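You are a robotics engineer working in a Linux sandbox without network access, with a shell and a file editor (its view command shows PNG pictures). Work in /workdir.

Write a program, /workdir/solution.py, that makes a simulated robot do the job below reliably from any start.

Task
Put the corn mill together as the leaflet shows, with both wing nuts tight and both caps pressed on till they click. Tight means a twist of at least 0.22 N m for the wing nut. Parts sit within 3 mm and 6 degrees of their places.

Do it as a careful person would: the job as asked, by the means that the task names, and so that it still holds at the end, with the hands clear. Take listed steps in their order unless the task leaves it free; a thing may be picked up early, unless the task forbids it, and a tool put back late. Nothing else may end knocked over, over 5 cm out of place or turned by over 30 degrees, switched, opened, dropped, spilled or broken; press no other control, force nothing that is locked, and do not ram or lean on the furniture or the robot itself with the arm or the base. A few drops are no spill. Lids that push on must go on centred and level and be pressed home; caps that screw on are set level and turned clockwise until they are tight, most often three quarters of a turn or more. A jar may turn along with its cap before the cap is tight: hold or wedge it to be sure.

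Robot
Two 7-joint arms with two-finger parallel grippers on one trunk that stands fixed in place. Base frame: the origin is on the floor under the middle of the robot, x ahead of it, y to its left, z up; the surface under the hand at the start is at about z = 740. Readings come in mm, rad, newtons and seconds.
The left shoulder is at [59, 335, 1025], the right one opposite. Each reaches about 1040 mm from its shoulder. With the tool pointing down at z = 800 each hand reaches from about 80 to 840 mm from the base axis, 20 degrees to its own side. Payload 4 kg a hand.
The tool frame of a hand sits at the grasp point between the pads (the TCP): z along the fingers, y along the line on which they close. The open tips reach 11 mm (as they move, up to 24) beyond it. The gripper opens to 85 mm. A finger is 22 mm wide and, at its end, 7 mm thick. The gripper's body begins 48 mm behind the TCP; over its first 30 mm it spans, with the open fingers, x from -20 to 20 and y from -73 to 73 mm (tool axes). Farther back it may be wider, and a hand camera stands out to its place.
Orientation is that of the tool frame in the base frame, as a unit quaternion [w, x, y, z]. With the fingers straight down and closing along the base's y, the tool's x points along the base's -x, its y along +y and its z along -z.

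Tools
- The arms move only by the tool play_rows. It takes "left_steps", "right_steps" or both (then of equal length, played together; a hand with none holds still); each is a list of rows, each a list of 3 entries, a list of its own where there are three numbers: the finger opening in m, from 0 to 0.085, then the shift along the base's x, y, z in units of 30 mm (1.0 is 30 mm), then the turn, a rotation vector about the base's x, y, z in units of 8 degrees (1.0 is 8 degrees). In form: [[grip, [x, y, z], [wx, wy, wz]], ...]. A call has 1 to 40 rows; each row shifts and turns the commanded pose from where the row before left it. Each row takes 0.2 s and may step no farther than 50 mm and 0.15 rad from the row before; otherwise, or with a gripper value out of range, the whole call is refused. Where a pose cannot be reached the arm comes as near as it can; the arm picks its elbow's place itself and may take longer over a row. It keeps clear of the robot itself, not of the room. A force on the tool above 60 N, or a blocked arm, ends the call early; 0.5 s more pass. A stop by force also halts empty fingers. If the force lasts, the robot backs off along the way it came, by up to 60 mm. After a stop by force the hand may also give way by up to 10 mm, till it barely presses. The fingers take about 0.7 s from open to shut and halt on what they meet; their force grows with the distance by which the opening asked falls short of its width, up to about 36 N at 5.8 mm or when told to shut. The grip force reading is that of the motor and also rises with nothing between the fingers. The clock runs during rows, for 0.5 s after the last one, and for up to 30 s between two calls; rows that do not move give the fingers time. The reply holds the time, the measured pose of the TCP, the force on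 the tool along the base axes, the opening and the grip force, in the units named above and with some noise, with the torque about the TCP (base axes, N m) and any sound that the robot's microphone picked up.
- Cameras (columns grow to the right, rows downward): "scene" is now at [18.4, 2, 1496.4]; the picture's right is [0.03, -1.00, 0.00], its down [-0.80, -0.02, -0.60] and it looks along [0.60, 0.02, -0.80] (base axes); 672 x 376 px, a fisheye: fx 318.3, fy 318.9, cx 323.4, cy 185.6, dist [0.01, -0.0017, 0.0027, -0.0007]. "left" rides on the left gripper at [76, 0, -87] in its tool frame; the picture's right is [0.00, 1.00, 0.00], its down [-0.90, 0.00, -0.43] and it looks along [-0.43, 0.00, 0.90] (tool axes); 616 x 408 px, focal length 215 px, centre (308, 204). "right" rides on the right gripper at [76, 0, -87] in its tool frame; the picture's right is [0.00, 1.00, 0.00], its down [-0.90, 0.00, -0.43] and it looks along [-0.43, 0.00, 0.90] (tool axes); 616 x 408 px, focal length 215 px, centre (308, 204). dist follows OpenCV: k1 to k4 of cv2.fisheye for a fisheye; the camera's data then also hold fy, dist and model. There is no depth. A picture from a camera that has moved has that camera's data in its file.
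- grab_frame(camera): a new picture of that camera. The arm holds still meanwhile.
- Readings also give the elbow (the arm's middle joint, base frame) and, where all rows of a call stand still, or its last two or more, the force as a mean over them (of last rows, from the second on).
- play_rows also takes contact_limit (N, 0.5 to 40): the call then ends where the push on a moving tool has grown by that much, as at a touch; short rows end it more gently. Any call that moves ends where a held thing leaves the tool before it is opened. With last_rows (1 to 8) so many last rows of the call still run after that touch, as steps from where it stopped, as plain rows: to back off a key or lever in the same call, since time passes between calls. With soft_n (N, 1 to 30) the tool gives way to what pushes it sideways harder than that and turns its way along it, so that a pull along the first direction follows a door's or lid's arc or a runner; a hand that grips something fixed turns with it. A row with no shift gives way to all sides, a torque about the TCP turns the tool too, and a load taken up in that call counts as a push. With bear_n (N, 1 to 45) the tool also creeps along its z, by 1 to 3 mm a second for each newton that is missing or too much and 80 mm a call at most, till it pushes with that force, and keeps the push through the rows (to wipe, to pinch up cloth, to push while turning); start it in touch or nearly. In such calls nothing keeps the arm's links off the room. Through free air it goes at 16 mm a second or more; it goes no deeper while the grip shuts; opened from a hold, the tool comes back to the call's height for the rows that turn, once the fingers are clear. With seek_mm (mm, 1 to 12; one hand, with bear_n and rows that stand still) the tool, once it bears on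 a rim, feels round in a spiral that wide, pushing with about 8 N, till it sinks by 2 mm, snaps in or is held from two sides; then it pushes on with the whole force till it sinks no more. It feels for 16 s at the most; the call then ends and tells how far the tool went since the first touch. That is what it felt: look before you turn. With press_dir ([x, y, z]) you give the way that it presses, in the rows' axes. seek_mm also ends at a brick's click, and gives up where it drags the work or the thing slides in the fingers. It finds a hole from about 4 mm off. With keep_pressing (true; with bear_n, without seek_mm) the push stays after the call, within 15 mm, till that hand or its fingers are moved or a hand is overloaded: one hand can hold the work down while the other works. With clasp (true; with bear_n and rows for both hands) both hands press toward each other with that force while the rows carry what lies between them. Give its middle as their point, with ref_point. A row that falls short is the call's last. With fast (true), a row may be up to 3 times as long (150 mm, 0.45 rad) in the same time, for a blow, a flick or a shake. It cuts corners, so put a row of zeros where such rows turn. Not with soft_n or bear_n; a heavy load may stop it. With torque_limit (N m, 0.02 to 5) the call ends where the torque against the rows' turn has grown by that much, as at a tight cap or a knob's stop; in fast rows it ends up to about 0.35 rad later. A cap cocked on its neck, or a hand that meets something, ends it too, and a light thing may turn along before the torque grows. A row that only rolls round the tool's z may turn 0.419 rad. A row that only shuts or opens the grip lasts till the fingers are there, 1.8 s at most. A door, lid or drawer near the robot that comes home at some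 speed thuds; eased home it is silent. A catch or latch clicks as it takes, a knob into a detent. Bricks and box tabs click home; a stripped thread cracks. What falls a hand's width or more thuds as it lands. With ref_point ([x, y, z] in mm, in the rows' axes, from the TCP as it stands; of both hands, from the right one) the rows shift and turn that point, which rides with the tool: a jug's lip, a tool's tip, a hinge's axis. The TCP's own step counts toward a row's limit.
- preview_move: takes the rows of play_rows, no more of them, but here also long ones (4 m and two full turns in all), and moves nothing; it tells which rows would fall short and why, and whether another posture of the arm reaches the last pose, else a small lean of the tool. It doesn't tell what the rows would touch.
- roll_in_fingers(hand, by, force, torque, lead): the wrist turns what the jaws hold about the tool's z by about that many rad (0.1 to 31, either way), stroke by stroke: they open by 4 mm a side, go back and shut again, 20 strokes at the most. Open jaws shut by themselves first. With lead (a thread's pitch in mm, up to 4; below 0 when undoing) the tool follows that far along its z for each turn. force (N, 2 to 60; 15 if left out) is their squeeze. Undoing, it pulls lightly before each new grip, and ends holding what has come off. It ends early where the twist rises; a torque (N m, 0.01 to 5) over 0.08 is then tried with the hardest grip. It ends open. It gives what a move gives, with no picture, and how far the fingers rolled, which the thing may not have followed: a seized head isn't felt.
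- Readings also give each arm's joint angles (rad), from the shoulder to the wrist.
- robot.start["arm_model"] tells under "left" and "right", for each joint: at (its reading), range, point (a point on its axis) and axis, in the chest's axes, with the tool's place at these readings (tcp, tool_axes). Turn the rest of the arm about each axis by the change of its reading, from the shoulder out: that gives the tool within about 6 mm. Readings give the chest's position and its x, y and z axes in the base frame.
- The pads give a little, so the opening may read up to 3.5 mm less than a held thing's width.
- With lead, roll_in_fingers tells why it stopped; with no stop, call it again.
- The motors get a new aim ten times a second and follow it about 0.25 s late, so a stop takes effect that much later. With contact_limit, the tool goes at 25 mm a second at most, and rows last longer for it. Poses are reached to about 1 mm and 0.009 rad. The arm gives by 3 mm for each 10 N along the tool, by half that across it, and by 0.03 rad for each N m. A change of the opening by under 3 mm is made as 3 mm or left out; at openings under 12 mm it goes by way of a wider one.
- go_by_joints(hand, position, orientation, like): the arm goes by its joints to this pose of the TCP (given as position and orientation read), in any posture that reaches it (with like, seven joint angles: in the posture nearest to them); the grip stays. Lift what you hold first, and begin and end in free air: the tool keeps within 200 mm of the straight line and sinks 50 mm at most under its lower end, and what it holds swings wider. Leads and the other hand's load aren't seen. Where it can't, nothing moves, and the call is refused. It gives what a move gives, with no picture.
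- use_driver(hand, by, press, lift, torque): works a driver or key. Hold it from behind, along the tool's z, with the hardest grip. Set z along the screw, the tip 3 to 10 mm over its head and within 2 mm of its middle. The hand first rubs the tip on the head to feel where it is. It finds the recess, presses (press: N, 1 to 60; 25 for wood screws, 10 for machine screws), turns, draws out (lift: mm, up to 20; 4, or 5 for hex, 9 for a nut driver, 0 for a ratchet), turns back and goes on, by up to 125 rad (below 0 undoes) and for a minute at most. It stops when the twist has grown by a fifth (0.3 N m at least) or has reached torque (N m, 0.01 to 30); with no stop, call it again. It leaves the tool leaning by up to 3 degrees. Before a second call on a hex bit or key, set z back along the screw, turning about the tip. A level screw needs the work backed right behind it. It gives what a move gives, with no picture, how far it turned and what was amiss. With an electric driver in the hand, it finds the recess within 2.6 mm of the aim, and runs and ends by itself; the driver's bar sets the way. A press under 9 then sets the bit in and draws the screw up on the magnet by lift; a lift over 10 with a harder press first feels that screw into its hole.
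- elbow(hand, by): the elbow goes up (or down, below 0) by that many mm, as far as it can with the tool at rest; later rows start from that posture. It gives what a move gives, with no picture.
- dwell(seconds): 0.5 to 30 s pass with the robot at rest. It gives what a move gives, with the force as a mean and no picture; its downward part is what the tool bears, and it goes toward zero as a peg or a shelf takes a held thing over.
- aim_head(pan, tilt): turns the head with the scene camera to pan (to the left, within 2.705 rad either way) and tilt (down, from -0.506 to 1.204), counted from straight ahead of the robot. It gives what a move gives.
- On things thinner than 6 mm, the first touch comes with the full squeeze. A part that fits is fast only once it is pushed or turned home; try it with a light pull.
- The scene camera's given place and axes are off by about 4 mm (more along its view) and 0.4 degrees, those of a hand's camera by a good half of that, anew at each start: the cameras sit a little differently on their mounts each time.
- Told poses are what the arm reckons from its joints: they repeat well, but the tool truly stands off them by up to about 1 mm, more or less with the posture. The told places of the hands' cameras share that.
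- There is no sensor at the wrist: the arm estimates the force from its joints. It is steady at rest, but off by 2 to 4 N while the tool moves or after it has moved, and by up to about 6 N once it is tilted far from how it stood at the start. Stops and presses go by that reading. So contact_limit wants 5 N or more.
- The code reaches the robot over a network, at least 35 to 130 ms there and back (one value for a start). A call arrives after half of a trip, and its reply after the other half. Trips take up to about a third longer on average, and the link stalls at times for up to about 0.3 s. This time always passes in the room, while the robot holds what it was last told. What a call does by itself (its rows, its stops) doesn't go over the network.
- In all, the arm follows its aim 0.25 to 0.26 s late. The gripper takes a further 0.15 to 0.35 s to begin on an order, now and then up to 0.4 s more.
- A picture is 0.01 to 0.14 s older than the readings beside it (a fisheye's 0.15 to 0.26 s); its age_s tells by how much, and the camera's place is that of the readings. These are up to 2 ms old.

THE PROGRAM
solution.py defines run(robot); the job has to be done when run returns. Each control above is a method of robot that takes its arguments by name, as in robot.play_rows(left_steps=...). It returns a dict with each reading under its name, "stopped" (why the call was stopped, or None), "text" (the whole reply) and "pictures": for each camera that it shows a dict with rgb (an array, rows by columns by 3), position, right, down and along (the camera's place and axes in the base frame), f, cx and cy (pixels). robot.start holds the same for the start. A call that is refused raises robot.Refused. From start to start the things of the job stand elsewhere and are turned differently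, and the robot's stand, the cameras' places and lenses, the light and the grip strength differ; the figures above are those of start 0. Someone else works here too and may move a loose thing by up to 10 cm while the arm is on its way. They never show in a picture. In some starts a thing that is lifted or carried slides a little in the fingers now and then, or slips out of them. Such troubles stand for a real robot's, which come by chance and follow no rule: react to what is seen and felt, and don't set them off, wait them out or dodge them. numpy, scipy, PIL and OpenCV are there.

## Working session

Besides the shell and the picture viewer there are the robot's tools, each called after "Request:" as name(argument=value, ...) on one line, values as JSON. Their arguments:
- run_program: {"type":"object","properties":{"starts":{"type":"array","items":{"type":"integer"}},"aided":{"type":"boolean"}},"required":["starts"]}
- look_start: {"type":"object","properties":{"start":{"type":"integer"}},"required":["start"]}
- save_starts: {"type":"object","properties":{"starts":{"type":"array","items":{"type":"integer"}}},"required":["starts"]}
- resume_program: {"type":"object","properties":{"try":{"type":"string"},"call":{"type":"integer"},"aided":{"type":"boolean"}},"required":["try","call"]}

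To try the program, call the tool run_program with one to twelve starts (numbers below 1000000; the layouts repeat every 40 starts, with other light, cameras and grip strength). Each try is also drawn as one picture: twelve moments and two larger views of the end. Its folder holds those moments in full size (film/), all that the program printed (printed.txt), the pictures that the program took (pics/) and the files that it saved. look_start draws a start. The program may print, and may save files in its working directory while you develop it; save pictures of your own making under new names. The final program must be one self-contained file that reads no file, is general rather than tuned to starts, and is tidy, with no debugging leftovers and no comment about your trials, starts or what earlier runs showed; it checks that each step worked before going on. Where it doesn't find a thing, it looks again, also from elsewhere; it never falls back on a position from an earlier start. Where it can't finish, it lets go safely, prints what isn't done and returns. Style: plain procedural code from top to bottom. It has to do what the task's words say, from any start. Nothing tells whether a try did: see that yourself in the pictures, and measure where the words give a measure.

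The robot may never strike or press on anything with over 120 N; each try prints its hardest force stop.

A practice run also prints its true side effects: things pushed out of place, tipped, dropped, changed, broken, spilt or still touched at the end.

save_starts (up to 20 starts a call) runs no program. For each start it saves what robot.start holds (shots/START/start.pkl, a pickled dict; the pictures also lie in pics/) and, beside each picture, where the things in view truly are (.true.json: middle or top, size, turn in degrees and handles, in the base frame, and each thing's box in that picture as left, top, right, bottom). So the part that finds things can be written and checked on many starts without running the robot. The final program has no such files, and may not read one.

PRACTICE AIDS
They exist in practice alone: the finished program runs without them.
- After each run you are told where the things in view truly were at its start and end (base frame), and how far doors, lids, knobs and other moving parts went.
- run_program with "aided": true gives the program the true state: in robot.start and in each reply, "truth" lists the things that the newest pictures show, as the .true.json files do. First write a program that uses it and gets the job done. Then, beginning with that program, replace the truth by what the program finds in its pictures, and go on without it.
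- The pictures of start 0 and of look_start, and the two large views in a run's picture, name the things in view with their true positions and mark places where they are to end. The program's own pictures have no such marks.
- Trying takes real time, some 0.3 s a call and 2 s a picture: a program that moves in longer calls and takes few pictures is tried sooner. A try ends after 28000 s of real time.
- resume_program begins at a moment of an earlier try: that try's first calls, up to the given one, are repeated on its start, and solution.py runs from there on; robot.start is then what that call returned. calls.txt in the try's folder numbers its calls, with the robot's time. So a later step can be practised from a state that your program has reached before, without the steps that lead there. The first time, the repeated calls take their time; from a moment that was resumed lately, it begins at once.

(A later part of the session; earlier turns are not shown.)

Request:
run_program(starts=[1001,1044,1087,1130,1173,1216,1259,1302,1345,1388,1431,1474])

```text
start 1001: the program ran to its end; ended at 1325 s after 656 calls; force stops 0; side effects: none; picture: runs/052_start1001/film.png
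truly, at the start (base frame, mm): corn mill base middle [504.0, 5.0, 832.0], turned -96.0 degrees; masa pan middle [535.0, 395.0, 768.0], turned 77.0 degrees; furrowed bed stone middle [559.0, 210.0, 769.0], turned -60.0 degrees; bronze bush middle [403.0, 100.0, 760.0], turned -96.0 degrees; bronze bush middle [398.0, 51.0, 760.0], turned -96.0 degrees; steel spindle middle [536.0, -170.0, 822.0], turned -96.0 degrees; runner stone middle [366.0, 332.0, 769.0], turned 81.0 degrees; feed worm middle [392.0, -4.0, 765.0], turned -96.0 degrees; corn hopper middle [404.0, 206.0, 780.0], turned -96.0 degrees; spacer tube middle [530.0, -229.0, 811.0], turned -96.0 degrees; spacer tube middle [525.0, -284.0, 811.0], turned -96.0 degrees; bridge bar middle [333.0, 2.0, 762.0], turned -96.0 degrees; washer middle [314.0, -177.0, 758.0], turned -96.0 degrees; washer middle [309.0, -227.0, 758.0], turned -96.0 degrees; crank arm middle [448.0, -244.0, 788.0], turned -96.0 degrees; wooden crank grip middle [321.0, -336.0, 772.0], turned 177.0 degrees
truly, at the end (base frame, mm): corn mill base middle [504.0, 5.0, 832.0], turned -96.0 degrees; masa pan middle [505.0, 4.0, 784.0], turned 79.0 degrees; furrowed bed stone middle [504.0, 5.0, 793.0], turned -98.0 degrees; bronze bush middle [504.0, 6.0, 896.0], turned -126.0 degrees; runner stone middle [504.0, 6.0, 817.0], turned 173.0 degrees; feed worm middle [504.0, 5.0, 852.0], turned -95.0 degrees; corn hopper middle [504.0, 6.0, 852.0], turned -108.0 degrees; spacer tube middle [514.0, 102.0, 827.0], turned -107.0 degrees; spacer tube middle [494.0, -93.0, 827.0], turned -97.0 degrees; bridge bar middle [503.0, 6.0, 893.0], turned -96.0 degrees; crank arm middle [502.0, -12.0, 948.0], turned -96.0 degrees; wooden crank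 grip middle [494.0, -83.0, 954.0], turned 177.0 degrees; wing nut middle [514.0, 102.0, 909.0], turned -69.0 degrees; wing nut middle [494.0, -93.0, 909.0], turned 171.0 degrees; black spindle cap middle [504.0, 6.0, 941.0], turned -103.0 degrees; blue grip cap middle [494.0, -84.0, 985.0], turned 40.0 degrees
The mill is together, both wing nuts are tight and both caps have clicked.

start 1044: the program ran to its end; ended at 1703 s after 803 calls; force stops 0; side effects: none; picture: runs/052_start1044/film.png
truly, at the start (base frame, mm): corn mill base middle [463.0, 149.0, 832.0], turned -87.0 degrees; masa pan middle [477.0, 553.0, 768.0], turned -90.0 degrees; furrowed bed stone middle [467.0, 337.0, 769.0], turned 88.0 degrees; bronze bush middle [349.0, 228.0, 760.0], turned -87.0 degrees; bronze bush middle [351.0, 178.0, 760.0], turned -87.0 degrees; steel spindle middle [522.0, -18.0, 822.0], turned -87.0 degrees; runner stone middle [247.0, 471.0, 769.0], turned -169.0 degrees; feed worm middle [354.0, 123.0, 765.0], turned -87.0 degrees; corn hopper middle [291.0, 331.0, 780.0], turned 60.0 degrees; spacer tube middle [525.0, -78.0, 811.0], turned -87.0 degrees; spacer tube middle [527.0, -133.0, 811.0], turned -87.0 degrees; bridge bar middle [294.0, 120.0, 762.0], turned -87.0 degrees; washer middle [303.0, -60.0, 758.0], turned -87.0 degrees; washer middle [306.0, -110.0, 758.0], turned -87.0 degrees; crank arm middle [446.0, -105.0, 788.0], turned -87.0 degrees; wooden crank grip middle [591.0, -180.0, 762.0], turned -48.0 degrees
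truly, at the end (base frame, mm): corn mill base middle [463.0, 149.0, 832.0], turned -87.0 degrees; masa pan middle [463.0, 149.0, 784.0], turned -121.0 degrees; furrowed bed stone middle [463.0, 149.0, 793.0], turned -1.0 degrees; bronze bush middle [463.0, 148.0, 896.0], turned -85.0 degrees; runner stone middle [463.0, 149.0, 817.0], turned -176.0 degrees; feed worm middle [463.0, 149.0, 852.0], turned -40.0 degrees; corn hopper middle [463.0, 149.0, 852.0], turned 58.0 degrees; spacer tube middle [458.0, 246.0, 827.0], turned -74.0 degrees; spacer tube middle [468.0, 50.0, 827.0], turned -89.0 degrees; bridge bar middle [463.0, 149.0, 893.0], turned -87.0 degrees; crank arm middle [464.0, 131.0, 947.0], turned -85.0 degrees; wooden crank grip middle [471.0, 60.0, 953.0], turned -63.0 degrees; wing nut middle [468.0, 51.0, 909.0], turned 55.0 degrees; wing nut middle [458.0, 247.0, 909.0], turned 23.0 degrees; black spindle cap middle [463.0, 148.0, 941.0], turned 168.0 degrees; blue grip cap middle [471.0, 59.0, 984.0], turned 168.0 degrees
Trying again: the wing nut slipped out of the fingers.
Trying again: the wing nut slipped out of the fingers.
The mill is together, both wing nuts are tight and both caps have clicked.

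start 1087: the program ran to its end; ended at 1644 s after 753 calls; force stops 0; side effects: none; picture: runs/052_start1087/film.png
truly, at the start (base frame, mm): corn mill base middle [526.0, 87.0, 832.0], turned -94.0 degrees; masa pan middle [621.0, 442.0, 768.0], turned -70.0 degrees; furrowed bed stone middle [578.0, 281.0, 769.0], turned -94.0 degrees; bronze bush middle [422.0, 180.0, 760.0], turned -94.0 degrees; bronze bush middle [440.0, 139.0, 760.0], turned 18.0 degrees; steel spindle middle [563.0, -86.0, 822.0], turned -94.0 degrees; runner stone middle [393.0, 459.0, 769.0], turned -177.0 degrees; feed worm middle [414.0, 75.0, 765.0], turned -94.0 degrees; corn hopper middle [379.0, 288.0, 780.0], turned 53.0 degrees; spacer tube middle [558.0, -146.0, 811.0], turned -94.0 degrees; spacer tube middle [554.0, -201.0, 811.0], turned -94.0 degrees; bridge bar middle [355.0, 80.0, 762.0], turned -94.0 degrees; washer middle [341.0, -100.0, 758.0], turned -94.0 degrees; washer middle [337.0, -150.0, 758.0], turned -94.0 degrees; crank arm middle [444.0, -354.0, 788.0], turned -115.0 degrees; wooden crank grip middle [404.0, -239.0, 772.0], turned -63.0 degrees
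truly, at the end (base frame, mm): corn mill base middle [526.0, 87.0, 832.0], turned -94.0 degrees; masa pan middle [527.0, 88.0, 784.0], turned -80.0 degrees; furrowed bed stone middle [526.0, 87.0, 793.0], turned -91.0 degrees; bronze bush middle [525.0, 87.0, 896.0], turned -2.0 degrees; bronze bush middle [525.0, 87.0, 810.0], turned -31.0 degrees; steel spindle middle [525.0, 87.0, 870.0], turned -92.0 degrees; runner stone middle [525.0, 87.0, 817.0], turned 88.0 degrees; feed worm middle [525.0, 87.0, 852.0], turned -77.0 degrees; corn hopper middle [525.0, 87.0, 852.0], turned -67.0 degrees; spacer tube middle [534.0, 185.0, 827.0], turned -94.0 degrees; spacer tube middle [519.0, -10.0, 827.0], turned -93.0 degrees; bridge bar middle [525.0, 88.0, 893.0], turned -94.0 degrees; crank arm middle [525.0, 68.0, 947.0], turned -92.0 degrees; wooden crank grip middle [522.0, -3.0, 953.0], turned -22.0 degrees; wing nut middle [519.0, -11.0, 909.0], turned -118.0 degrees; wing nut middle [533.0, 185.0, 909.0], turned 152.0 degrees
Trying again: the hopper slipped out of the fingers.
Trying again: the hopper slipped out of the fingers.
The mill is together, both wing nuts are tight and both caps have clicked.

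start 1130: the program ran to its end; ended at 1517 s after 736 calls; force stops 0; side effects: none; picture: runs/052_start1130/film.png
truly, at the start (base frame, mm): corn mill base middle [572.0, 56.0, 832.0], turned -97.0 degrees; masa pan middle [696.0, 452.0, 768.0], turned -57.0 degrees; furrowed bed stone middle [595.0, 262.0, 769.0], turned 71.0 degrees; bronze bush middle [472.0, 154.0, 760.0], turned -97.0 degrees; bronze bush middle [467.0, 104.0, 760.0], turned -97.0 degrees; steel spindle middle [602.0, -118.0, 822.0], turned -97.0 degrees; runner stone middle [502.0, 424.0, 769.0], turned 1.0 degrees; feed worm middle [460.0, 49.0, 765.0], turned -97.0 degrees; corn hopper middle [451.0, 254.0, 780.0], turned 89.0 degrees; spacer tube middle [595.0, -178.0, 811.0], turned -97.0 degrees; spacer tube middle [589.0, -232.0, 811.0], turned -97.0 degrees; bridge bar middle [401.0, 56.0, 762.0], turned -97.0 degrees; washer middle [380.0, -123.0, 758.0], turned -97.0 degrees; washer middle [374.0, -172.0, 758.0], turned -97.0 degrees; crank arm middle [513.0, -191.0, 788.0], turned -97.0 degrees; wooden crank grip middle [437.0, -286.0, 772.0], turned -143.0 degrees
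truly, at the end (base frame, mm): corn mill base middle [572.0, 57.0, 832.0], turned -97.0 degrees; masa pan middle [573.0, 57.0, 784.0], turned -46.0 degrees; furrowed bed stone middle [572.0, 57.0, 793.0], turned 87.0 degrees; bronze bush middle [572.0, 56.0, 896.0], turned -97.0 degrees; runner stone middle [572.0, 57.0, 817.0], turned -97.0 degrees; feed worm middle [572.0, 56.0, 852.0], turned -99.0 degrees; corn hopper middle [573.0, 57.0, 852.0], turned 61.0 degrees; spacer tube middle [561.0, -41.0, 827.0], turned -99.0 degrees; spacer tube middle [583.0, 154.0, 827.0], turned -139.0 degrees; bridge bar middle [572.0, 56.0, 893.0], turned 83.0 degrees; crank arm middle [570.0, 38.0, 948.0], turned -96.0 degrees; wooden crank grip middle [562.0, -33.0, 953.0], turned -145.0 degrees; wing nut middle [561.0, -41.0, 909.0], turned 15.0 degrees; wing nut middle [583.0, 154.0, 909.0], turned 151.0 degrees; black spindle cap middle [572.0, 57.0, 940.0], turned 3.0 degrees; blue grip cap middle [562.0, -33.0, 984.0], turned 119.0 degrees
Trying again: the bush slipped out of the fingers.
Trying again: the wing nut slipped out of the fingers.
The mill is together, both wing nuts are tight and both caps have clicked.

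start 1173: the program ran to its end; ended at 1447 s after 685 calls; force stops 0; side effects: none; picture: runs/052_start1173/film.png
truly, at the start (base frame, mm): corn mill base middle [606.0, 47.0, 832.0], turned 93.0 degrees; masa pan middle [682.0, 447.0, 768.0], turned 52.0 degrees; furrowed bed stone middle [619.0, 259.0, 769.0], turned -92.0 degrees; bronze bush middle [504.0, 154.0, 760.0], turned -60.0 degrees; bronze bush middle [500.0, 216.0, 760.0], turned -52.0 degrees; steel spindle middle [619.0, -109.0, 822.0], turned -92.0 degrees; runner stone middle [501.0, 437.0, 769.0], turned -175.0 degrees; feed worm middle [463.0, 69.0, 765.0], turned 70.0 degrees; corn hopper middle [417.0, 297.0, 780.0], turned -176.0 degrees; spacer tube middle [618.0, -169.0, 811.0], turned -92.0 degrees; spacer tube middle [616.0, -224.0, 811.0], turned -92.0 degrees; bridge bar middle [405.0, 49.0, 762.0], turned -92.0 degrees; washer middle [399.0, -131.0, 758.0], turned -92.0 degrees; washer middle [397.0, -181.0, 758.0], turned -92.0 degrees; crank arm middle [537.0, -189.0, 788.0], turned -92.0 degrees; wooden crank grip middle [517.0, -314.0, 772.0], turned 144.0 degrees
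truly, at the end (base frame, mm): corn mill base middle [606.0, 47.0, 832.0], turned 93.0 degrees; masa pan middle [605.0, 47.0, 784.0], turned 63.0 degrees; furrowed bed stone middle [606.0, 47.0, 793.0], turned -89.0 degrees; bronze bush middle [606.0, 48.0, 896.0], turned -42.0 degrees; bronze bush middle [606.0, 48.0, 810.0], turned -42.0 degrees; runner stone middle [606.0, 48.0, 817.0], turned -83.0 degrees; feed worm middle [606.0, 48.0, 852.0], turned -97.0 degrees; corn hopper middle [606.0, 49.0, 852.0], turned -173.0 degrees; spacer tube middle [600.0, 145.0, 827.0], turned -89.0 degrees; spacer tube middle [611.0, -50.0, 827.0], turned -89.0 degrees; bridge bar middle [606.0, 48.0, 893.0], turned 93.0 degrees; crank arm middle [608.0, 30.0, 948.0], turned -85.0 degrees; wooden crank grip middle [614.0, -41.0, 954.0], turned -132.0 degrees; wing nut middle [600.0, 145.0, 909.0], turned 105.0 degrees; wing nut middle [611.0, -51.0, 909.0], turned 121.0 degrees; black spindle cap middle [606.0, 48.0, 941.0], turned 52.0 degrees
The mill is together, both wing nuts are tight and both caps have clicked.

start 1216: the program ran to its end; ended at 1514 s after 728 calls; force stops 0; side effects: none; picture: runs/052_start1216/film.png
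truly, at the start (base frame, mm): corn mill base middle [580.0, 97.0, 832.0], turned -88.0 degrees; masa pan middle [598.0, 484.0, 768.0], turned 80.0 degrees; furrowed bed stone middle [631.0, 315.0, 769.0], turned -174.0 degrees; bronze bush middle [468.0, 178.0, 760.0], turned -88.0 degrees; bronze bush middle [469.0, 128.0, 760.0], turned -88.0 degrees; steel spindle middle [635.0, -72.0, 822.0], turned -88.0 degrees; runner stone middle [422.0, 495.0, 769.0], turned 149.0 degrees; feed worm middle [471.0, 73.0, 765.0], turned -88.0 degrees; corn hopper middle [455.0, 283.0, 780.0], turned -88.0 degrees; spacer tube middle [637.0, -132.0, 811.0], turned -88.0 degrees; spacer tube middle [639.0, -187.0, 811.0], turned -88.0 degrees; bridge bar middle [411.0, 71.0, 762.0], turned -88.0 degrees; washer middle [416.0, -108.0, 758.0], turned -88.0 degrees; washer middle [418.0, -158.0, 758.0], turned -88.0 degrees; crank arm middle [558.0, -157.0, 788.0], turned -88.0 degrees; wooden crank grip middle [588.0, -265.0, 772.0], turned -169.0 degrees
truly, at the end (base frame, mm): corn mill base middle [581.0, 97.0, 832.0], turned -88.0 degrees; masa pan middle [580.0, 97.0, 784.0], turned 46.0 degrees; furrowed bed stone middle [581.0, 97.0, 793.0], turned 179.0 degrees; bronze bush middle [581.0, 96.0, 896.0], turned -58.0 degrees; runner stone middle [581.0, 97.0, 817.0], turned 1.0 degrees; feed worm middle [581.0, 97.0, 852.0], turned 166.0 degrees; corn hopper middle [580.0, 97.0, 852.0], turned -119.0 degrees; spacer tube middle [578.0, 195.0, 827.0], turned -87.0 degrees; spacer tube middle [583.0, -1.0, 827.0], turned -87.0 degrees; bridge bar middle [581.0, 96.0, 893.0], turned -88.0 degrees; crank arm middle [581.0, 77.0, 947.0], turned -89.0 degrees; wooden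 crank grip middle [583.0, 6.0, 952.0], turned -169.0 degrees; wing nut middle [578.0, 195.0, 909.0], turned 79.0 degrees; wing nut middle [583.0, -1.0, 909.0], turned -152.0 degrees; black spindle cap middle [581.0, 96.0, 940.0], turned 114.0 degrees; blue grip cap middle [583.0, 5.0, 983.0], turned 74.0 degrees
The mill is together, both wing nuts are tight and both caps have clicked.

start 1259: the program ran to its end; ended at 1606 s after 757 calls; force stops 0; side effects: none; picture: runs/052_start1259/film.png
truly, at the start (base frame, mm): corn mill base middle [740.0, 79.0, 832.0], turned 78.0 degrees; masa pan middle [740.0, 459.0, 768.0], turned 136.0 degrees; furrowed bed stone middle [739.0, 273.0, 769.0], turned -94.0 degrees; bronze bush middle [600.0, 164.0, 760.0], turned 134.0 degrees; bronze bush middle [581.0, 121.0, 760.0], turned -94.0 degrees; steel spindle middle [727.0, -94.0, 822.0], turned -94.0 degrees; runner stone middle [556.0, 471.0, 769.0], turned -108.0 degrees; feed worm middle [577.0, 66.0, 765.0], turned -94.0 degrees; corn hopper middle [509.0, 282.0, 780.0], turned -12.0 degrees; spacer tube middle [723.0, -154.0, 811.0], turned -94.0 degrees; spacer tube middle [719.0, -209.0, 811.0], turned -94.0 degrees; bridge bar middle [517.0, 70.0, 762.0], turned -94.0 degrees; washer middle [505.0, -109.0, 758.0], turned -94.0 degrees; washer middle [502.0, -159.0, 758.0], turned -94.0 degrees; crank arm middle [641.0, -171.0, 788.0], turned -94.0 degrees; wooden crank grip middle [461.0, -312.0, 772.0], turned -128.0 degrees
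truly, at the end (base frame, mm): corn mill base middle [740.0, 79.0, 832.0], turned 78.0 degrees; masa pan middle [740.0, 79.0, 784.0], turned 110.0 degrees; furrowed bed stone middle [740.0, 79.0, 793.0], turned -105.0 degrees; bronze bush middle [741.0, 78.0, 896.0], turned -132.0 degrees; runner stone middle [741.0, 79.0, 817.0], turned 168.0 degrees; feed worm middle [741.0, 79.0, 852.0], turned -57.0 degrees; corn hopper middle [741.0, 79.0, 852.0], turned -16.0 degrees; spacer tube middle [761.0, 175.0, 827.0], turned -101.0 degrees; spacer tube middle [720.0, -17.0, 827.0], turned -91.0 degrees; bridge bar middle [740.0, 78.0, 893.0], turned -102.0 degrees; crank arm middle [737.0, 61.0, 947.0], turned -102.0 degrees; wooden crank grip middle [722.0, -9.0, 953.0], turned 161.0 degrees; wing nut middle [720.0, -17.0, 909.0], turned 74.0 degrees; wing nut middle [761.0, 174.0, 909.0], turned 104.0 degrees; black spindle cap middle [740.0, 79.0, 941.0], turned -24.0 degrees; blue grip cap middle [722.0, -10.0, 984.0], turned 62.0 degrees
The mill is together, both wing nuts are tight and both caps have clicked.

start 1302: the program ran to its end; ended at 1616 s after 774 calls; force stops 0; side effects: none; picture: runs/052_start1302/film.png
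truly, at the start (base frame, mm): corn mill base middle [567.0, 22.0, 832.0], turned -90.0 degrees; masa pan middle [551.0, 424.0, 768.0], turned -136.0 degrees; furrowed bed stone middle [547.0, 227.0, 769.0], turned 5.0 degrees; bronze bush middle [474.0, -7.0, 760.0], turned 41.0 degrees; bronze bush middle [457.0, 205.0, 760.0], turned -72.0 degrees; steel spindle middle [583.0, -159.0, 822.0], turned -90.0 degrees; runner stone middle [377.0, 342.0, 769.0], turned -90.0 degrees; feed worm middle [424.0, -8.0, 765.0], turned -90.0 degrees; corn hopper middle [330.0, 190.0, 780.0], turned -13.0 degrees; spacer tube middle [583.0, -219.0, 811.0], turned -90.0 degrees; spacer tube middle [583.0, -274.0, 811.0], turned -90.0 degrees; bridge bar middle [364.0, -8.0, 762.0], turned -90.0 degrees; washer middle [363.0, -188.0, 758.0], turned -90.0 degrees; washer middle [363.0, -238.0, 758.0], turned -90.0 degrees; crank arm middle [503.0, -241.0, 788.0], turned -90.0 degrees; wooden crank grip middle [439.0, -279.0, 772.0], turned 129.0 degrees
truly, at the end (base frame, mm): corn mill base middle [567.0, 22.0, 832.0], turned -90.0 degrees; masa pan middle [568.0, 22.0, 784.0], turned -122.0 degrees; furrowed bed stone middle [567.0, 22.0, 793.0], turned 3.0 degrees; bronze bush middle [566.0, 23.0, 896.0], turned -75.0 degrees; runner stone middle [566.0, 23.0, 817.0], turned 0.0 degrees; feed worm middle [566.0, 23.0, 852.0], turned -134.0 degrees; corn hopper middle [567.0, 23.0, 852.0], turned -11.0 degrees; spacer tube middle [566.0, 120.0, 827.0], turned -105.0 degrees; spacer tube middle [566.0, -76.0, 827.0], turned -90.0 degrees; bridge bar middle [567.0, 23.0, 893.0], turned -90.0 degrees; crank arm middle [566.0, 5.0, 948.0], turned -89.0 degrees; wooden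 crank grip middle [567.0, -66.0, 954.0], turned 121.0 degrees; wing nut middle [567.0, 120.0, 909.0], turned 143.0 degrees; wing nut middle [567.0, -76.0, 909.0], turned -39.0 degrees; black spindle cap middle [566.0, 23.0, 941.0], turned -148.0 degrees
The mill is together, both wing nuts are tight and both caps have clicked.

start 1345: the program ran to its end; ended at 2986 s after 1271 calls; force stops 0; side effects: none; picture: runs/052_start1345/film.png
truly, at the start (base frame, mm): corn mill base middle [532.0, -29.0, 832.0], turned -93.0 degrees; masa pan middle [607.0, 327.0, 768.0], turned 17.0 degrees; furrowed bed stone middle [578.0, 166.0, 769.0], turned -93.0 degrees; bronze bush middle [433.0, 72.0, 760.0], turned 172.0 degrees; bronze bush middle [423.0, 11.0, 760.0], turned -93.0 degrees; steel spindle middle [574.0, -201.0, 822.0], turned -93.0 degrees; runner stone middle [356.0, 374.0, 769.0], turned -49.0 degrees; feed worm middle [421.0, -44.0, 765.0], turned -93.0 degrees; corn hopper middle [420.0, 166.0, 780.0], turned -93.0 degrees; spacer tube middle [571.0, -261.0, 811.0], turned -93.0 degrees; spacer tube middle [569.0, -316.0, 811.0], turned -93.0 degrees; bridge bar middle [361.0, -42.0, 762.0], turned -93.0 degrees; washer middle [353.0, -222.0, 758.0], turned -93.0 degrees; washer middle [351.0, -272.0, 758.0], turned -93.0 degrees; crank arm middle [490.0, -281.0, 788.0], turned -93.0 degrees; wooden crank grip middle [445.0, -282.0, 772.0], turned 65.0 degrees
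truly, at the end (base frame, mm): corn mill base middle [531.0, -29.0, 832.0], turned -92.0 degrees; masa pan middle [530.0, -29.0, 784.0], turned 21.0 degrees; furrowed bed stone middle [531.0, -29.0, 793.0], turned -89.0 degrees; runner stone middle [532.0, -29.0, 817.0], turned -173.0 degrees; feed worm middle [532.0, -29.0, 852.0], turned -94.0 degrees; corn hopper middle [532.0, -29.0, 852.0], turned -85.0 degrees; spacer tube middle [535.0, 68.0, 827.0], turned -105.0 degrees; spacer tube middle [527.0, -127.0, 827.0], turned -90.0 degrees; bridge bar middle [530.0, -28.0, 893.0], turned -92.0 degrees; crank arm middle [116.0, -145.0, 84.0], turned -131.0 degrees; wooden crank grip middle [445.0, -282.0, 772.0], turned 65.0 degrees; wing nut middle [535.0, 69.0, 909.0], turned -71.0 degrees; wing nut middle [527.0, -127.0, 909.0], turned -102.0 degrees; black spindle cap middle [531.0, 27.0, 906.0], turned -168.0 degrees; blue grip cap middle [527.0, -316.0, 758.0], turned 178.0 degrees
Trying again: the black cap does not click.
Trying again: the black cap is not to be found.
Trying again: the black cap is not to be found.
Trying again: the black cap is not to be found.
Trying again: the black cap is not to be found.
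Stopped: the black cap is not to be found. Not done: black cap, grip, blue cap.

start 1388: the program ran to its end; ended at 1429 s after 656 calls; force stops 0; side effects: none; picture: runs/052_start1388/film.png
truly, at the start (base frame, mm): corn mill base middle [566.0, 101.0, 832.0], turned -78.0 degrees; masa pan middle [578.0, 502.0, 768.0], turned 160.0 degrees; furrowed bed stone middle [611.0, 320.0, 769.0], turned 50.0 degrees; bronze bush middle [449.0, 200.0, 760.0], turned -93.0 degrees; bronze bush middle [447.0, 150.0, 760.0], turned -93.0 degrees; steel spindle middle [597.0, -62.0, 822.0], turned -93.0 degrees; runner stone middle [379.0, 485.0, 769.0], turned 72.0 degrees; feed worm middle [444.0, 95.0, 765.0], turned -93.0 degrees; corn hopper middle [404.0, 305.0, 780.0], turned 178.0 degrees; spacer tube middle [594.0, -122.0, 811.0], turned -93.0 degrees; spacer tube middle [592.0, -177.0, 811.0], turned -93.0 degrees; bridge bar middle [385.0, 98.0, 762.0], turned -93.0 degrees; washer middle [376.0, -82.0, 758.0], turned -93.0 degrees; washer middle [374.0, -132.0, 758.0], turned -93.0 degrees; crank arm middle [513.0, -141.0, 788.0], turned -93.0 degrees; wooden crank grip middle [463.0, -266.0, 772.0], turned -75.0 degrees
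truly, at the end (base frame, mm): corn mill base middle [566.0, 102.0, 832.0], turned -78.0 degrees; masa pan middle [567.0, 103.0, 784.0], turned 164.0 degrees; furrowed bed stone middle [566.0, 102.0, 793.0], turned 104.0 degrees; bronze bush middle [566.0, 102.0, 896.0], turned -78.0 degrees; bronze bush middle [566.0, 102.0, 810.0], turned -93.0 degrees; runner stone middle [566.0, 103.0, 817.0], turned -74.0 degrees; feed worm middle [566.0, 102.0, 852.0], turned -77.0 degrees; corn hopper middle [566.0, 102.0, 852.0], turned 178.0 degrees; spacer tube middle [545.0, 198.0, 827.0], turned -91.0 degrees; spacer tube middle [587.0, 6.0, 827.0], turned -96.0 degrees; bridge bar middle [567.0, 103.0, 893.0], turned -78.0 degrees; crank arm middle [570.0, 85.0, 948.0], turned -77.0 degrees; wooden crank grip middle [586.0, 15.0, 953.0], turned -109.0 degrees; wing nut middle [587.0, 6.0, 909.0], turned -150.0 degrees; wing nut middle [546.0, 198.0, 909.0], turned -160.0 degrees; black spindle cap middle [566.0, 102.0, 941.0], turned 86.0 degrees
The mill is together, both wing nuts are tight and both caps have clicked.

start 1431: the program ran to its end; ended at 1380 s after 678 calls; force stops 0; side effects: none; picture: runs/052_start1431/film.png
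truly, at the start (base frame, mm): corn mill base middle [500.0, 37.0, 832.0], turned -84.0 degrees; masa pan middle [493.0, 416.0, 768.0], turned -159.0 degrees; furrowed bed stone middle [517.0, 237.0, 769.0], turned -84.0 degrees; bronze bush middle [382.0, 110.0, 760.0], turned -84.0 degrees; bronze bush middle [387.0, 61.0, 760.0], turned -84.0 degrees; steel spindle middle [568.0, -126.0, 822.0], turned -84.0 degrees; runner stone middle [286.0, 340.0, 769.0], turned 117.0 degrees; feed worm middle [393.0, 6.0, 765.0], turned -84.0 degrees; corn hopper middle [361.0, 214.0, 780.0], turned -84.0 degrees; spacer tube middle [575.0, -186.0, 811.0], turned -84.0 degrees; spacer tube middle [581.0, -241.0, 811.0], turned -84.0 degrees; bridge bar middle [333.0, -1.0, 762.0], turned -84.0 degrees; washer middle [353.0, -180.0, 758.0], turned -84.0 degrees; washer middle [358.0, -229.0, 758.0], turned -84.0 degrees; crank arm middle [478.0, -188.0, 788.0], turned -51.0 degrees; wooden crank grip middle [541.0, -345.0, 772.0], turned -14.0 degrees
truly, at the end (base frame, mm): corn mill base middle [500.0, 38.0, 832.0], turned -84.0 degrees; masa pan middle [501.0, 37.0, 784.0], turned 155.0 degrees; furrowed bed stone middle [500.0, 38.0, 793.0], turned -81.0 degrees; bronze bush middle [500.0, 38.0, 810.0], turned -66.0 degrees; bronze bush middle [501.0, 37.0, 896.0], turned -85.0 degrees; runner stone middle [501.0, 38.0, 817.0], turned -87.0 degrees; feed worm middle [501.0, 37.0, 852.0], turned -83.0 degrees; corn hopper middle [500.0, 37.0, 852.0], turned -103.0 degrees; spacer tube middle [490.0, 135.0, 827.0], turned -98.0 degrees; spacer tube middle [510.0, -60.0, 827.0], turned -83.0 degrees; bridge bar middle [501.0, 38.0, 893.0], turned -84.0 degrees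; crank arm middle [502.0, 18.0, 947.0], turned -86.0 degrees; wooden crank grip middle [507.0, -53.0, 952.0], turned -25.0 degrees; wing nut middle [490.0, 135.0, 909.0], turned 112.0 degrees; wing nut middle [511.0, -60.0, 909.0], turned -121.0 degrees; black spindle cap middle [500.0, 36.0, 941.0], turned -128.0 degrees
Trying again: the hopper slipped out of the fingers.
The mill is together, both wing nuts are tight and both caps have clicked.

start 1474: the program ran to its end; ended at 1462 s after 706 calls; force stops 0; side effects: none; picture: runs/052_start1474/film.png
truly, at the start (base frame, mm): corn mill base middle [468.0, 55.0, 832.0], turned -90.0 degrees; masa pan middle [494.0, 427.0, 768.0], turned 162.0 degrees; furrowed bed stone middle [506.0, 252.0, 769.0], turned -90.0 degrees; bronze bush middle [355.0, 168.0, 760.0], turned 95.0 degrees; bronze bush middle [358.0, 90.0, 760.0], turned -90.0 degrees; steel spindle middle [518.0, -115.0, 822.0], turned -90.0 degrees; runner stone middle [272.0, 453.0, 769.0], turned -71.0 degrees; feed worm middle [358.0, 35.0, 765.0], turned -90.0 degrees; corn hopper middle [348.0, 245.0, 780.0], turned -90.0 degrees; spacer tube middle [518.0, -175.0, 811.0], turned -90.0 degrees; spacer tube middle [518.0, -230.0, 811.0], turned -90.0 degrees; bridge bar middle [298.0, 35.0, 762.0], turned -90.0 degrees; washer middle [298.0, -145.0, 758.0], turned -90.0 degrees; washer middle [298.0, -195.0, 758.0], turned -90.0 degrees; crank arm middle [430.0, -351.0, 788.0], turned 84.0 degrees; wooden crank grip middle [597.0, -235.0, 752.0], turned 91.0 degrees
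truly, at the end (base frame, mm): corn mill base middle [468.0, 55.0, 832.0], turned -90.0 degrees; masa pan middle [469.0, 55.0, 784.0], turned 132.0 degrees; furrowed bed stone middle [468.0, 55.0, 793.0], turned -87.0 degrees; runner stone middle [468.0, 55.0, 817.0], turned 92.0 degrees; feed worm middle [468.0, 55.0, 852.0], turned -91.0 degrees; corn hopper middle [469.0, 55.0, 852.0], turned -87.0 degrees; spacer tube middle [469.0, 153.0, 827.0], turned -75.0 degrees; spacer tube middle [469.0, -43.0, 827.0], turned -90.0 degrees; bridge bar middle [468.0, 55.0, 893.0], turned -90.0 degrees; crank arm middle [468.0, 38.0, 948.0], turned -88.0 degrees; wooden crank grip middle [472.0, -34.0, 954.0], turned 103.0 degrees; wing nut middle [468.0, 153.0, 909.0], turned -65.0 degrees; wing nut middle [468.0, -43.0, 909.0], turned 142.0 degrees; black spindle cap middle [468.0, 55.0, 941.0], turned -5.0 degrees; blue grip cap middle [471.0, -34.0, 985.0], turned 49.0 degrees
The mill is together, both wing nuts are tight and both caps have clicked.
```

View /workdir/runs/052_start1345/film.png

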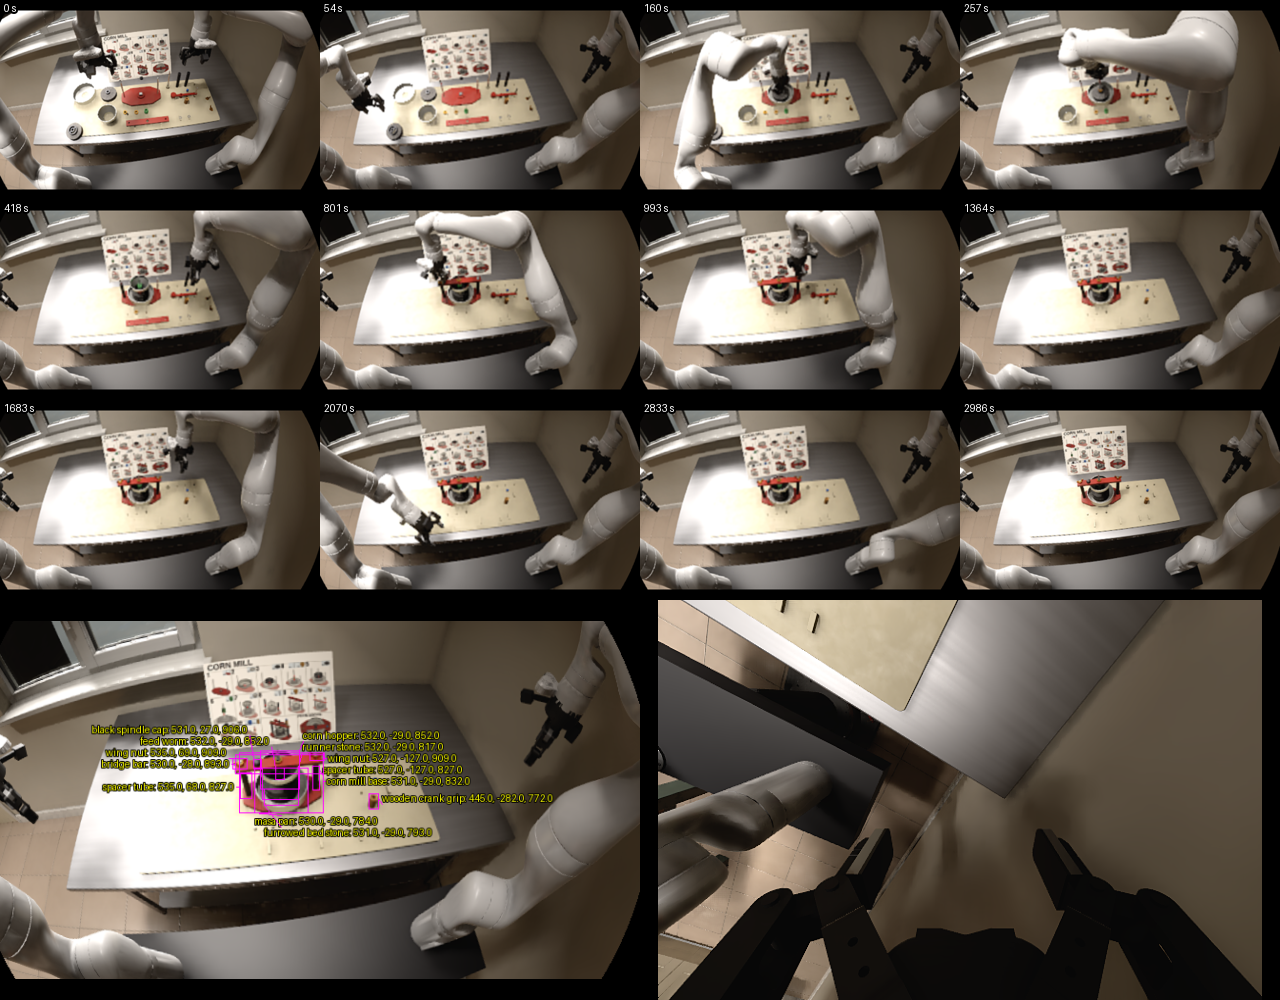

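```bash
cd /workdir/runs/052_start1345; ls; wc -l calls.txt; ls pics | wc -l; ls film; sed -n 1,5p calls.txt | cut -c1-250
```

```text
calls.txt
film
film.png
pics
printed.txt
solution.py
1271 calls.txt
808
00_0s.png
01_54s.png
02_160s.png
03_257s.png
04_418s.png
05_801s.png
06_993s.png
07_1364s.png
08_1683s.png
09_2070s.png
10_2833s.png
11_2986s.png
1 11.7 s play_rows
2 13.9 s elbow
3 17.4 s play_rows
4 21.0 s play_rows
5 21.1 s grab_frame
```

```bash
cd /workdir/runs/052_start1345; awk '$2>1000 && $2<1400' calls.txt | cut -c1-200 | awk '{printf "%s | ", $0} END {print ""}' | sed 's/ s play_rows/ P/g; s/ s grab_frame/ G/g'; ls pics | grep png | awk 'NR%20==0' | tr '\n' ' '
```

```text
489 1001.0 P | 490 1001.1 G | 491 1002.1 P | 492 1003.2 P | 493 1010.2 P | 494 1011.4 P | 495 1017.9 P | 496 1018.0 G | 497 1019.0 P | 498 1020.1 P | 499 1027.1 P | 500 1028.4 P | 501 1035.0 P | 502 1035.0 G | 503 1036.0 P | 504 1037.2 P | 505 1046.5 P | 506 1048.1 P | 507 1054.7 P | 508 1054.7 G | 509 1055.7 P | 510 1057.0 P | 511 1063.6 P | 512 1064.8 P | 513 1071.3 P | 514 1071.4 G | 515 1072.4 P | 516 1073.5 P | 517 1077.0 P | 518 1078.2 P | 519 1079.3 P | 520 1080.5 P | 521 1081.6 P | 522 1082.6 P | 523 1083.8 P | 524 1085.1 P | 525 1085.1 G | 526 1086.5 P | 527 1089.3 P | 528 1089.4 G | 529 1091.4 P | 530 1091.4 G | 531 1092.5 P | 532 1096.5 P | 533 1097.8 P | 534 1097.9 G | 535 1099.8 P | 536 1103.2 P | 537 1103.3 G | 538 1104.3 P | 539 1109.0 P | 540 1109.1 G | 541 1110.8 P | 542 1112.1 P | 543 1112.1 G | 544 1113.6 P | 545 1118.1 P | 546 1118.2 G | 547 1122.0 P | 548 1122.0 G | 549 1127.5 P | 550 1127.6 G | 551 1129.2 P | 552 1129.2 G | 553 1130.2 P | 554 1132.5 P | 555 1133.7 P | 556 1133.8 G | 557 1135.6 P | 558 1139.7 P | 559 1139.8 G | 560 1140.7 P | 561 1142.5 P | 562 1143.9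 P | 563 1144.0 G | 564 1161.2 P | 565 1163.7 P | 566 1163.8 G | 567 1165.4 P | 568 1166.5 P | 569 1166.6 G | 570 1167.4 P | 571 1168.8 P | 572 1170.2 P | 573 1171.8 P | 574 1173.5 P | 575 1175.3 P | 576 1177.0 P | 577 1179.0 P | 578 1180.8 P | 579 1182.5 P | 580 1184.3 P | 581 1186.0 P | 582 1188.4 P | 583 1190.6 P | 584 1195.8 P | 585 1196.8 P | 586 1201.2 P | 587 1201.3 G | 588 1205.0 P | 589 1205.1 G | 590 1208.7 P | 591 1212.2 P | 592 1212.3 G | 593 1217.0 P | 594 1217.0 G | 595 1220.8 P | 596 1220.9 G | 597 1225.2 P | 598 1229.1 P | 599 1229.2 G | 600 1238.5 P | 601 1242.9 P | 602 1243.0 G | 603 1246.7 P | 604 1246.8 G | 605 1250.5 P | 606 1250.6 G | 607 1258.2 P | 608 1261.7 P | 609 1266.1 P | 610 1267.5 s elbow | 611 1267.6 G | 612 1271.4 P | 613 1273.0 s elbow | 614 1273.1 G | 615 1276.7 P | 616 1280.2 P | 617 1280.3 G | 618 1289.1 P | 619 1292.9 P | 620 1292.9 G | 621 1297.3 P | 622 1297.4 G | 623 1301.5 P | 624 1305.2 P | 625 1305.3 G | 626 1313.2 P | 627 1313.2 G | 628 1317.0 P | 629 1317.0 G | 630 1320.2 P | 631 1323.2 P | 632 1323.2 G | 633 1329.7 P | 634 1331.7 s elbow | 635 1335.5 P | 636 1336.8 s elbow | 637 1336.9 G | 638 1340.7 P | 639 1340.7 G | 640 1344.3 P | 641 1347.8 P | 642 1349.3 s elbow | 643 1349.3 G | 644 1357.5 P | 645 1358.3 P | 646 1364.3 s go_by_joints | 647 1368.1 P | 648 1368.1 G | 649 1371.9 P | 650 1373.4 s elbow | 651 1373.5 G | 652 1377.1 P | 653 1380.7 P | 654 1381.9 s elbow | 655 1381.9 G | 656 1390.0 P | 657 1393.2 P | 658 1393.2 G | 659 1397.0 P | 660 1398.6 s elbow | 661 1398.6 G | 
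055_left.png 1022_left.png 1072_left.png 1129_left.png 1177_left.png 1235_left.png 1292_left.png 138_right.png 208_right.png 274_right.png 336_right.png 427_right.png 542_right.png 624_right.png 696_left.png 759_left.png 816_left.png 873_right.png 929_right.png 986_right.png 
```

```bash
cd /workdir/dev; cat core.py; ls src; wc -l src/*
```

```text
import glob,os,sys,pickle,time
for f in sorted(glob.glob('/workdir/dev/src/*.py')): exec(compile(open(f).read(),f,'exec'))
np.set_printoptions(precision=2,suppress=True,linewidth=160)
NAMES={'corn mill base':'base','masa pan':'pan','furrowed bed stone':'bed stone','bronze bush':'bush','steel spindle':'spindle','runner stone':'runner stone','feed worm':'worm','corn hopper':'hopper','spacer tube':'tube','bridge bar':'bridge','washer':'washer','crank arm':'crank','wooden crank grip':'grip','wing nut':'wing nut','black spindle cap':'black cap','blue grip cap':'blue cap'}
def true_things(ts):
    out={}
    for t in ts:
        k=NAMES.get(t['name'],t['name']);f=pose(*t['centre'][:2],t['foot_top_z'][0],t['yaw'])
        if k=='crank': f=f@pose(-(HULLS[k][:,0].max()+HULLS[k][:,0].min())/2)
        out.setdefault((k,tuple(t['centre'])),(k,f))
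    return list(out.values())
def ld(f): return pickle.load(open(f,'rb'))
def crop(view,kind,frame,others=(),size=260,draw=True,label=None,pad=1.25,g=.6):
    px=project(view,apply(frame,HULLS[kind]));c=(px.max(0)+px.min(0))/2;w=min(600,max((px.max(0)-px.min(0)).max()*pad,40));s=size/w
    M=np.array([[-s,0,size/2+s*c[0]],[0,-s,size/2+s*c[1]]])
    im=cv2.warpAffine(np.float32(view['rgb'])/16,M,(size,size),flags=cv2.INTER_CUBIC);im=(np.clip(im/max(60,np.percentile(im,99.5)),0,1)**g*255).astype(np.uint8)[:,:,::-1].copy()
    if draw:
        for u in edge_pixels(view,visible_edges(view,kind,frame,others),frame)[0]@M[:,:2].T+M[:,2]: cv2.circle(im,tuple((u*8).round().astype(int)),7,(255,255,0),-1,cv2.LINE_AA,3)
    cv2.putText(im,label or kind,(3,12),0,.42,(0,255,255),1);return im
def sheet(ims,cols=6,out='/tmp/m.png'):
    ims=list(ims)
    while len(ims)%cols: ims.append(ims[0]*0)
    cv2.imwrite(out,np.vstack([np.hstack(ims[i:i+cols]) for i in range(0,len(ims),cols)]))
def lv(d,n,mount=None):
    r=ld(f'{d}/v{n:03d}.pkl');p=dict(r['picture'],rgb=cv2.imdecode(r['picture']['rgb'],1))
    v=make_view(p,r['tool'],r['gap'],r['mount'] if mount is None else mount);v.update(n=n,hand=r['hand'],truth=r['truth'],things=r['things'],call=r['call']);return v
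def rundir(s): return sorted(glob.glob(f'/workdir/runs/*_start{s}'))[-1]
import json
def start_truth(s): return true_things(sum([json.load(open(f))['things'] for f in glob.glob(f'/workdir/shots/{s}/pics/*.true.json')],[]))
def start_views(s):
    d=ld(f'/workdir/shots/{s}/start.pkl');return [make_view(d['pictures']['scene'])]+[make_view(d['pictures'][h],tool_now({'reply':d},h)) for h in SIDES]
L=[]
def tilt_of(f): return np.degrees(np.arccos(np.clip(f[2,2],-1,1)))
def note(*a): L.append(a)
10_parts.py
20_fit.py
30_find.py
35_stray.py
40_arm.py
50_survey.py
55_seek.py
60_pick.py
70_fit_on.py
80_fasten.py
90_job.py
   312 src/10_parts.py
   216 src/20_fit.py
   299 src/30_find.py
   127 src/35_stray.py
   357 src/40_arm.py
   126 src/50_survey.py
    86 src/55_seek.py
   525 src/60_pick.py
   383 src/70_fit_on.py
   188 src/80_fasten.py
   138 src/90_job.py
  2757 total
```

```bash
cd /workdir/runs/052_start1345; ls pics | grep png | sort -n | awk -F_ '$1>440 && $1<620' | tr '\n' ' '; awk '$2>880 && $2<1002' calls.txt | awk '{printf "%s | ", $0} END {print ""}' | sed 's/ s play_rows/ P/g; s/ s grab_frame/ G/g'; cat pics/542_right.json
```

```text
446_right.png 453_right.png 459_right.png 470_right.png 473_right.png 475_right.png 480_right.png 483_right.png 486_right.png 489_right.png 497_right.png 504_right.png 510_right.png 516_right.png 523_right.png 529_right.png 535_right.png 542_right.png 548_right.png 554_right.png 561_right.png 567_right.png 578_right.png 581_right.png 583_right.png 587_right.png 591_right.png 594_right.png 597_right.png 600_right.png 602_right.png 604_right.png 606_right.png 610_right.png 613_right.png 617_right.png 451 886.9 P | 452 888.0 P | 453 894.6 P | 454 894.6 G | 455 895.6 P | 456 896.8 P | 457 907.8 P | 458 908.9 P | 459 915.5 P | 460 915.5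 G | 461 916.5 P | 462 917.8 P | 463 925.6 P | 464 926.8 P | 465 933.3 P | 466 933.4 G | 467 934.3 P | 468 935.5 P | 469 942.0 P | 470 943.4 P | 471 950.0 P | 472 950.0 G | 473 951.0 P | 474 952.3 P | 475 959.7 P | 476 961.0 P | 477 967.6 P | 478 967.6 G | 479 968.6 P | 480 970.0 P | 481 976.5 P | 482 977.7 P | 483 984.2 P | 484 984.3 G | 485 985.3 P | 486 986.6 P | 487 993.2 P | 488 994.3 P | 489 1001.0 P | 490 1001.1 G | 
{"position": [488.4, -62.7, 1015.2], "right": [0.8583, 0.5132, 0.0065], "down": [0.4585, -0.7725, 0.4393], "along": [0.2305, -0.3741, -0.8983], "f": 215.3, "cx": 308.0, "cy": 204.0, "age_s": 0.101}
```

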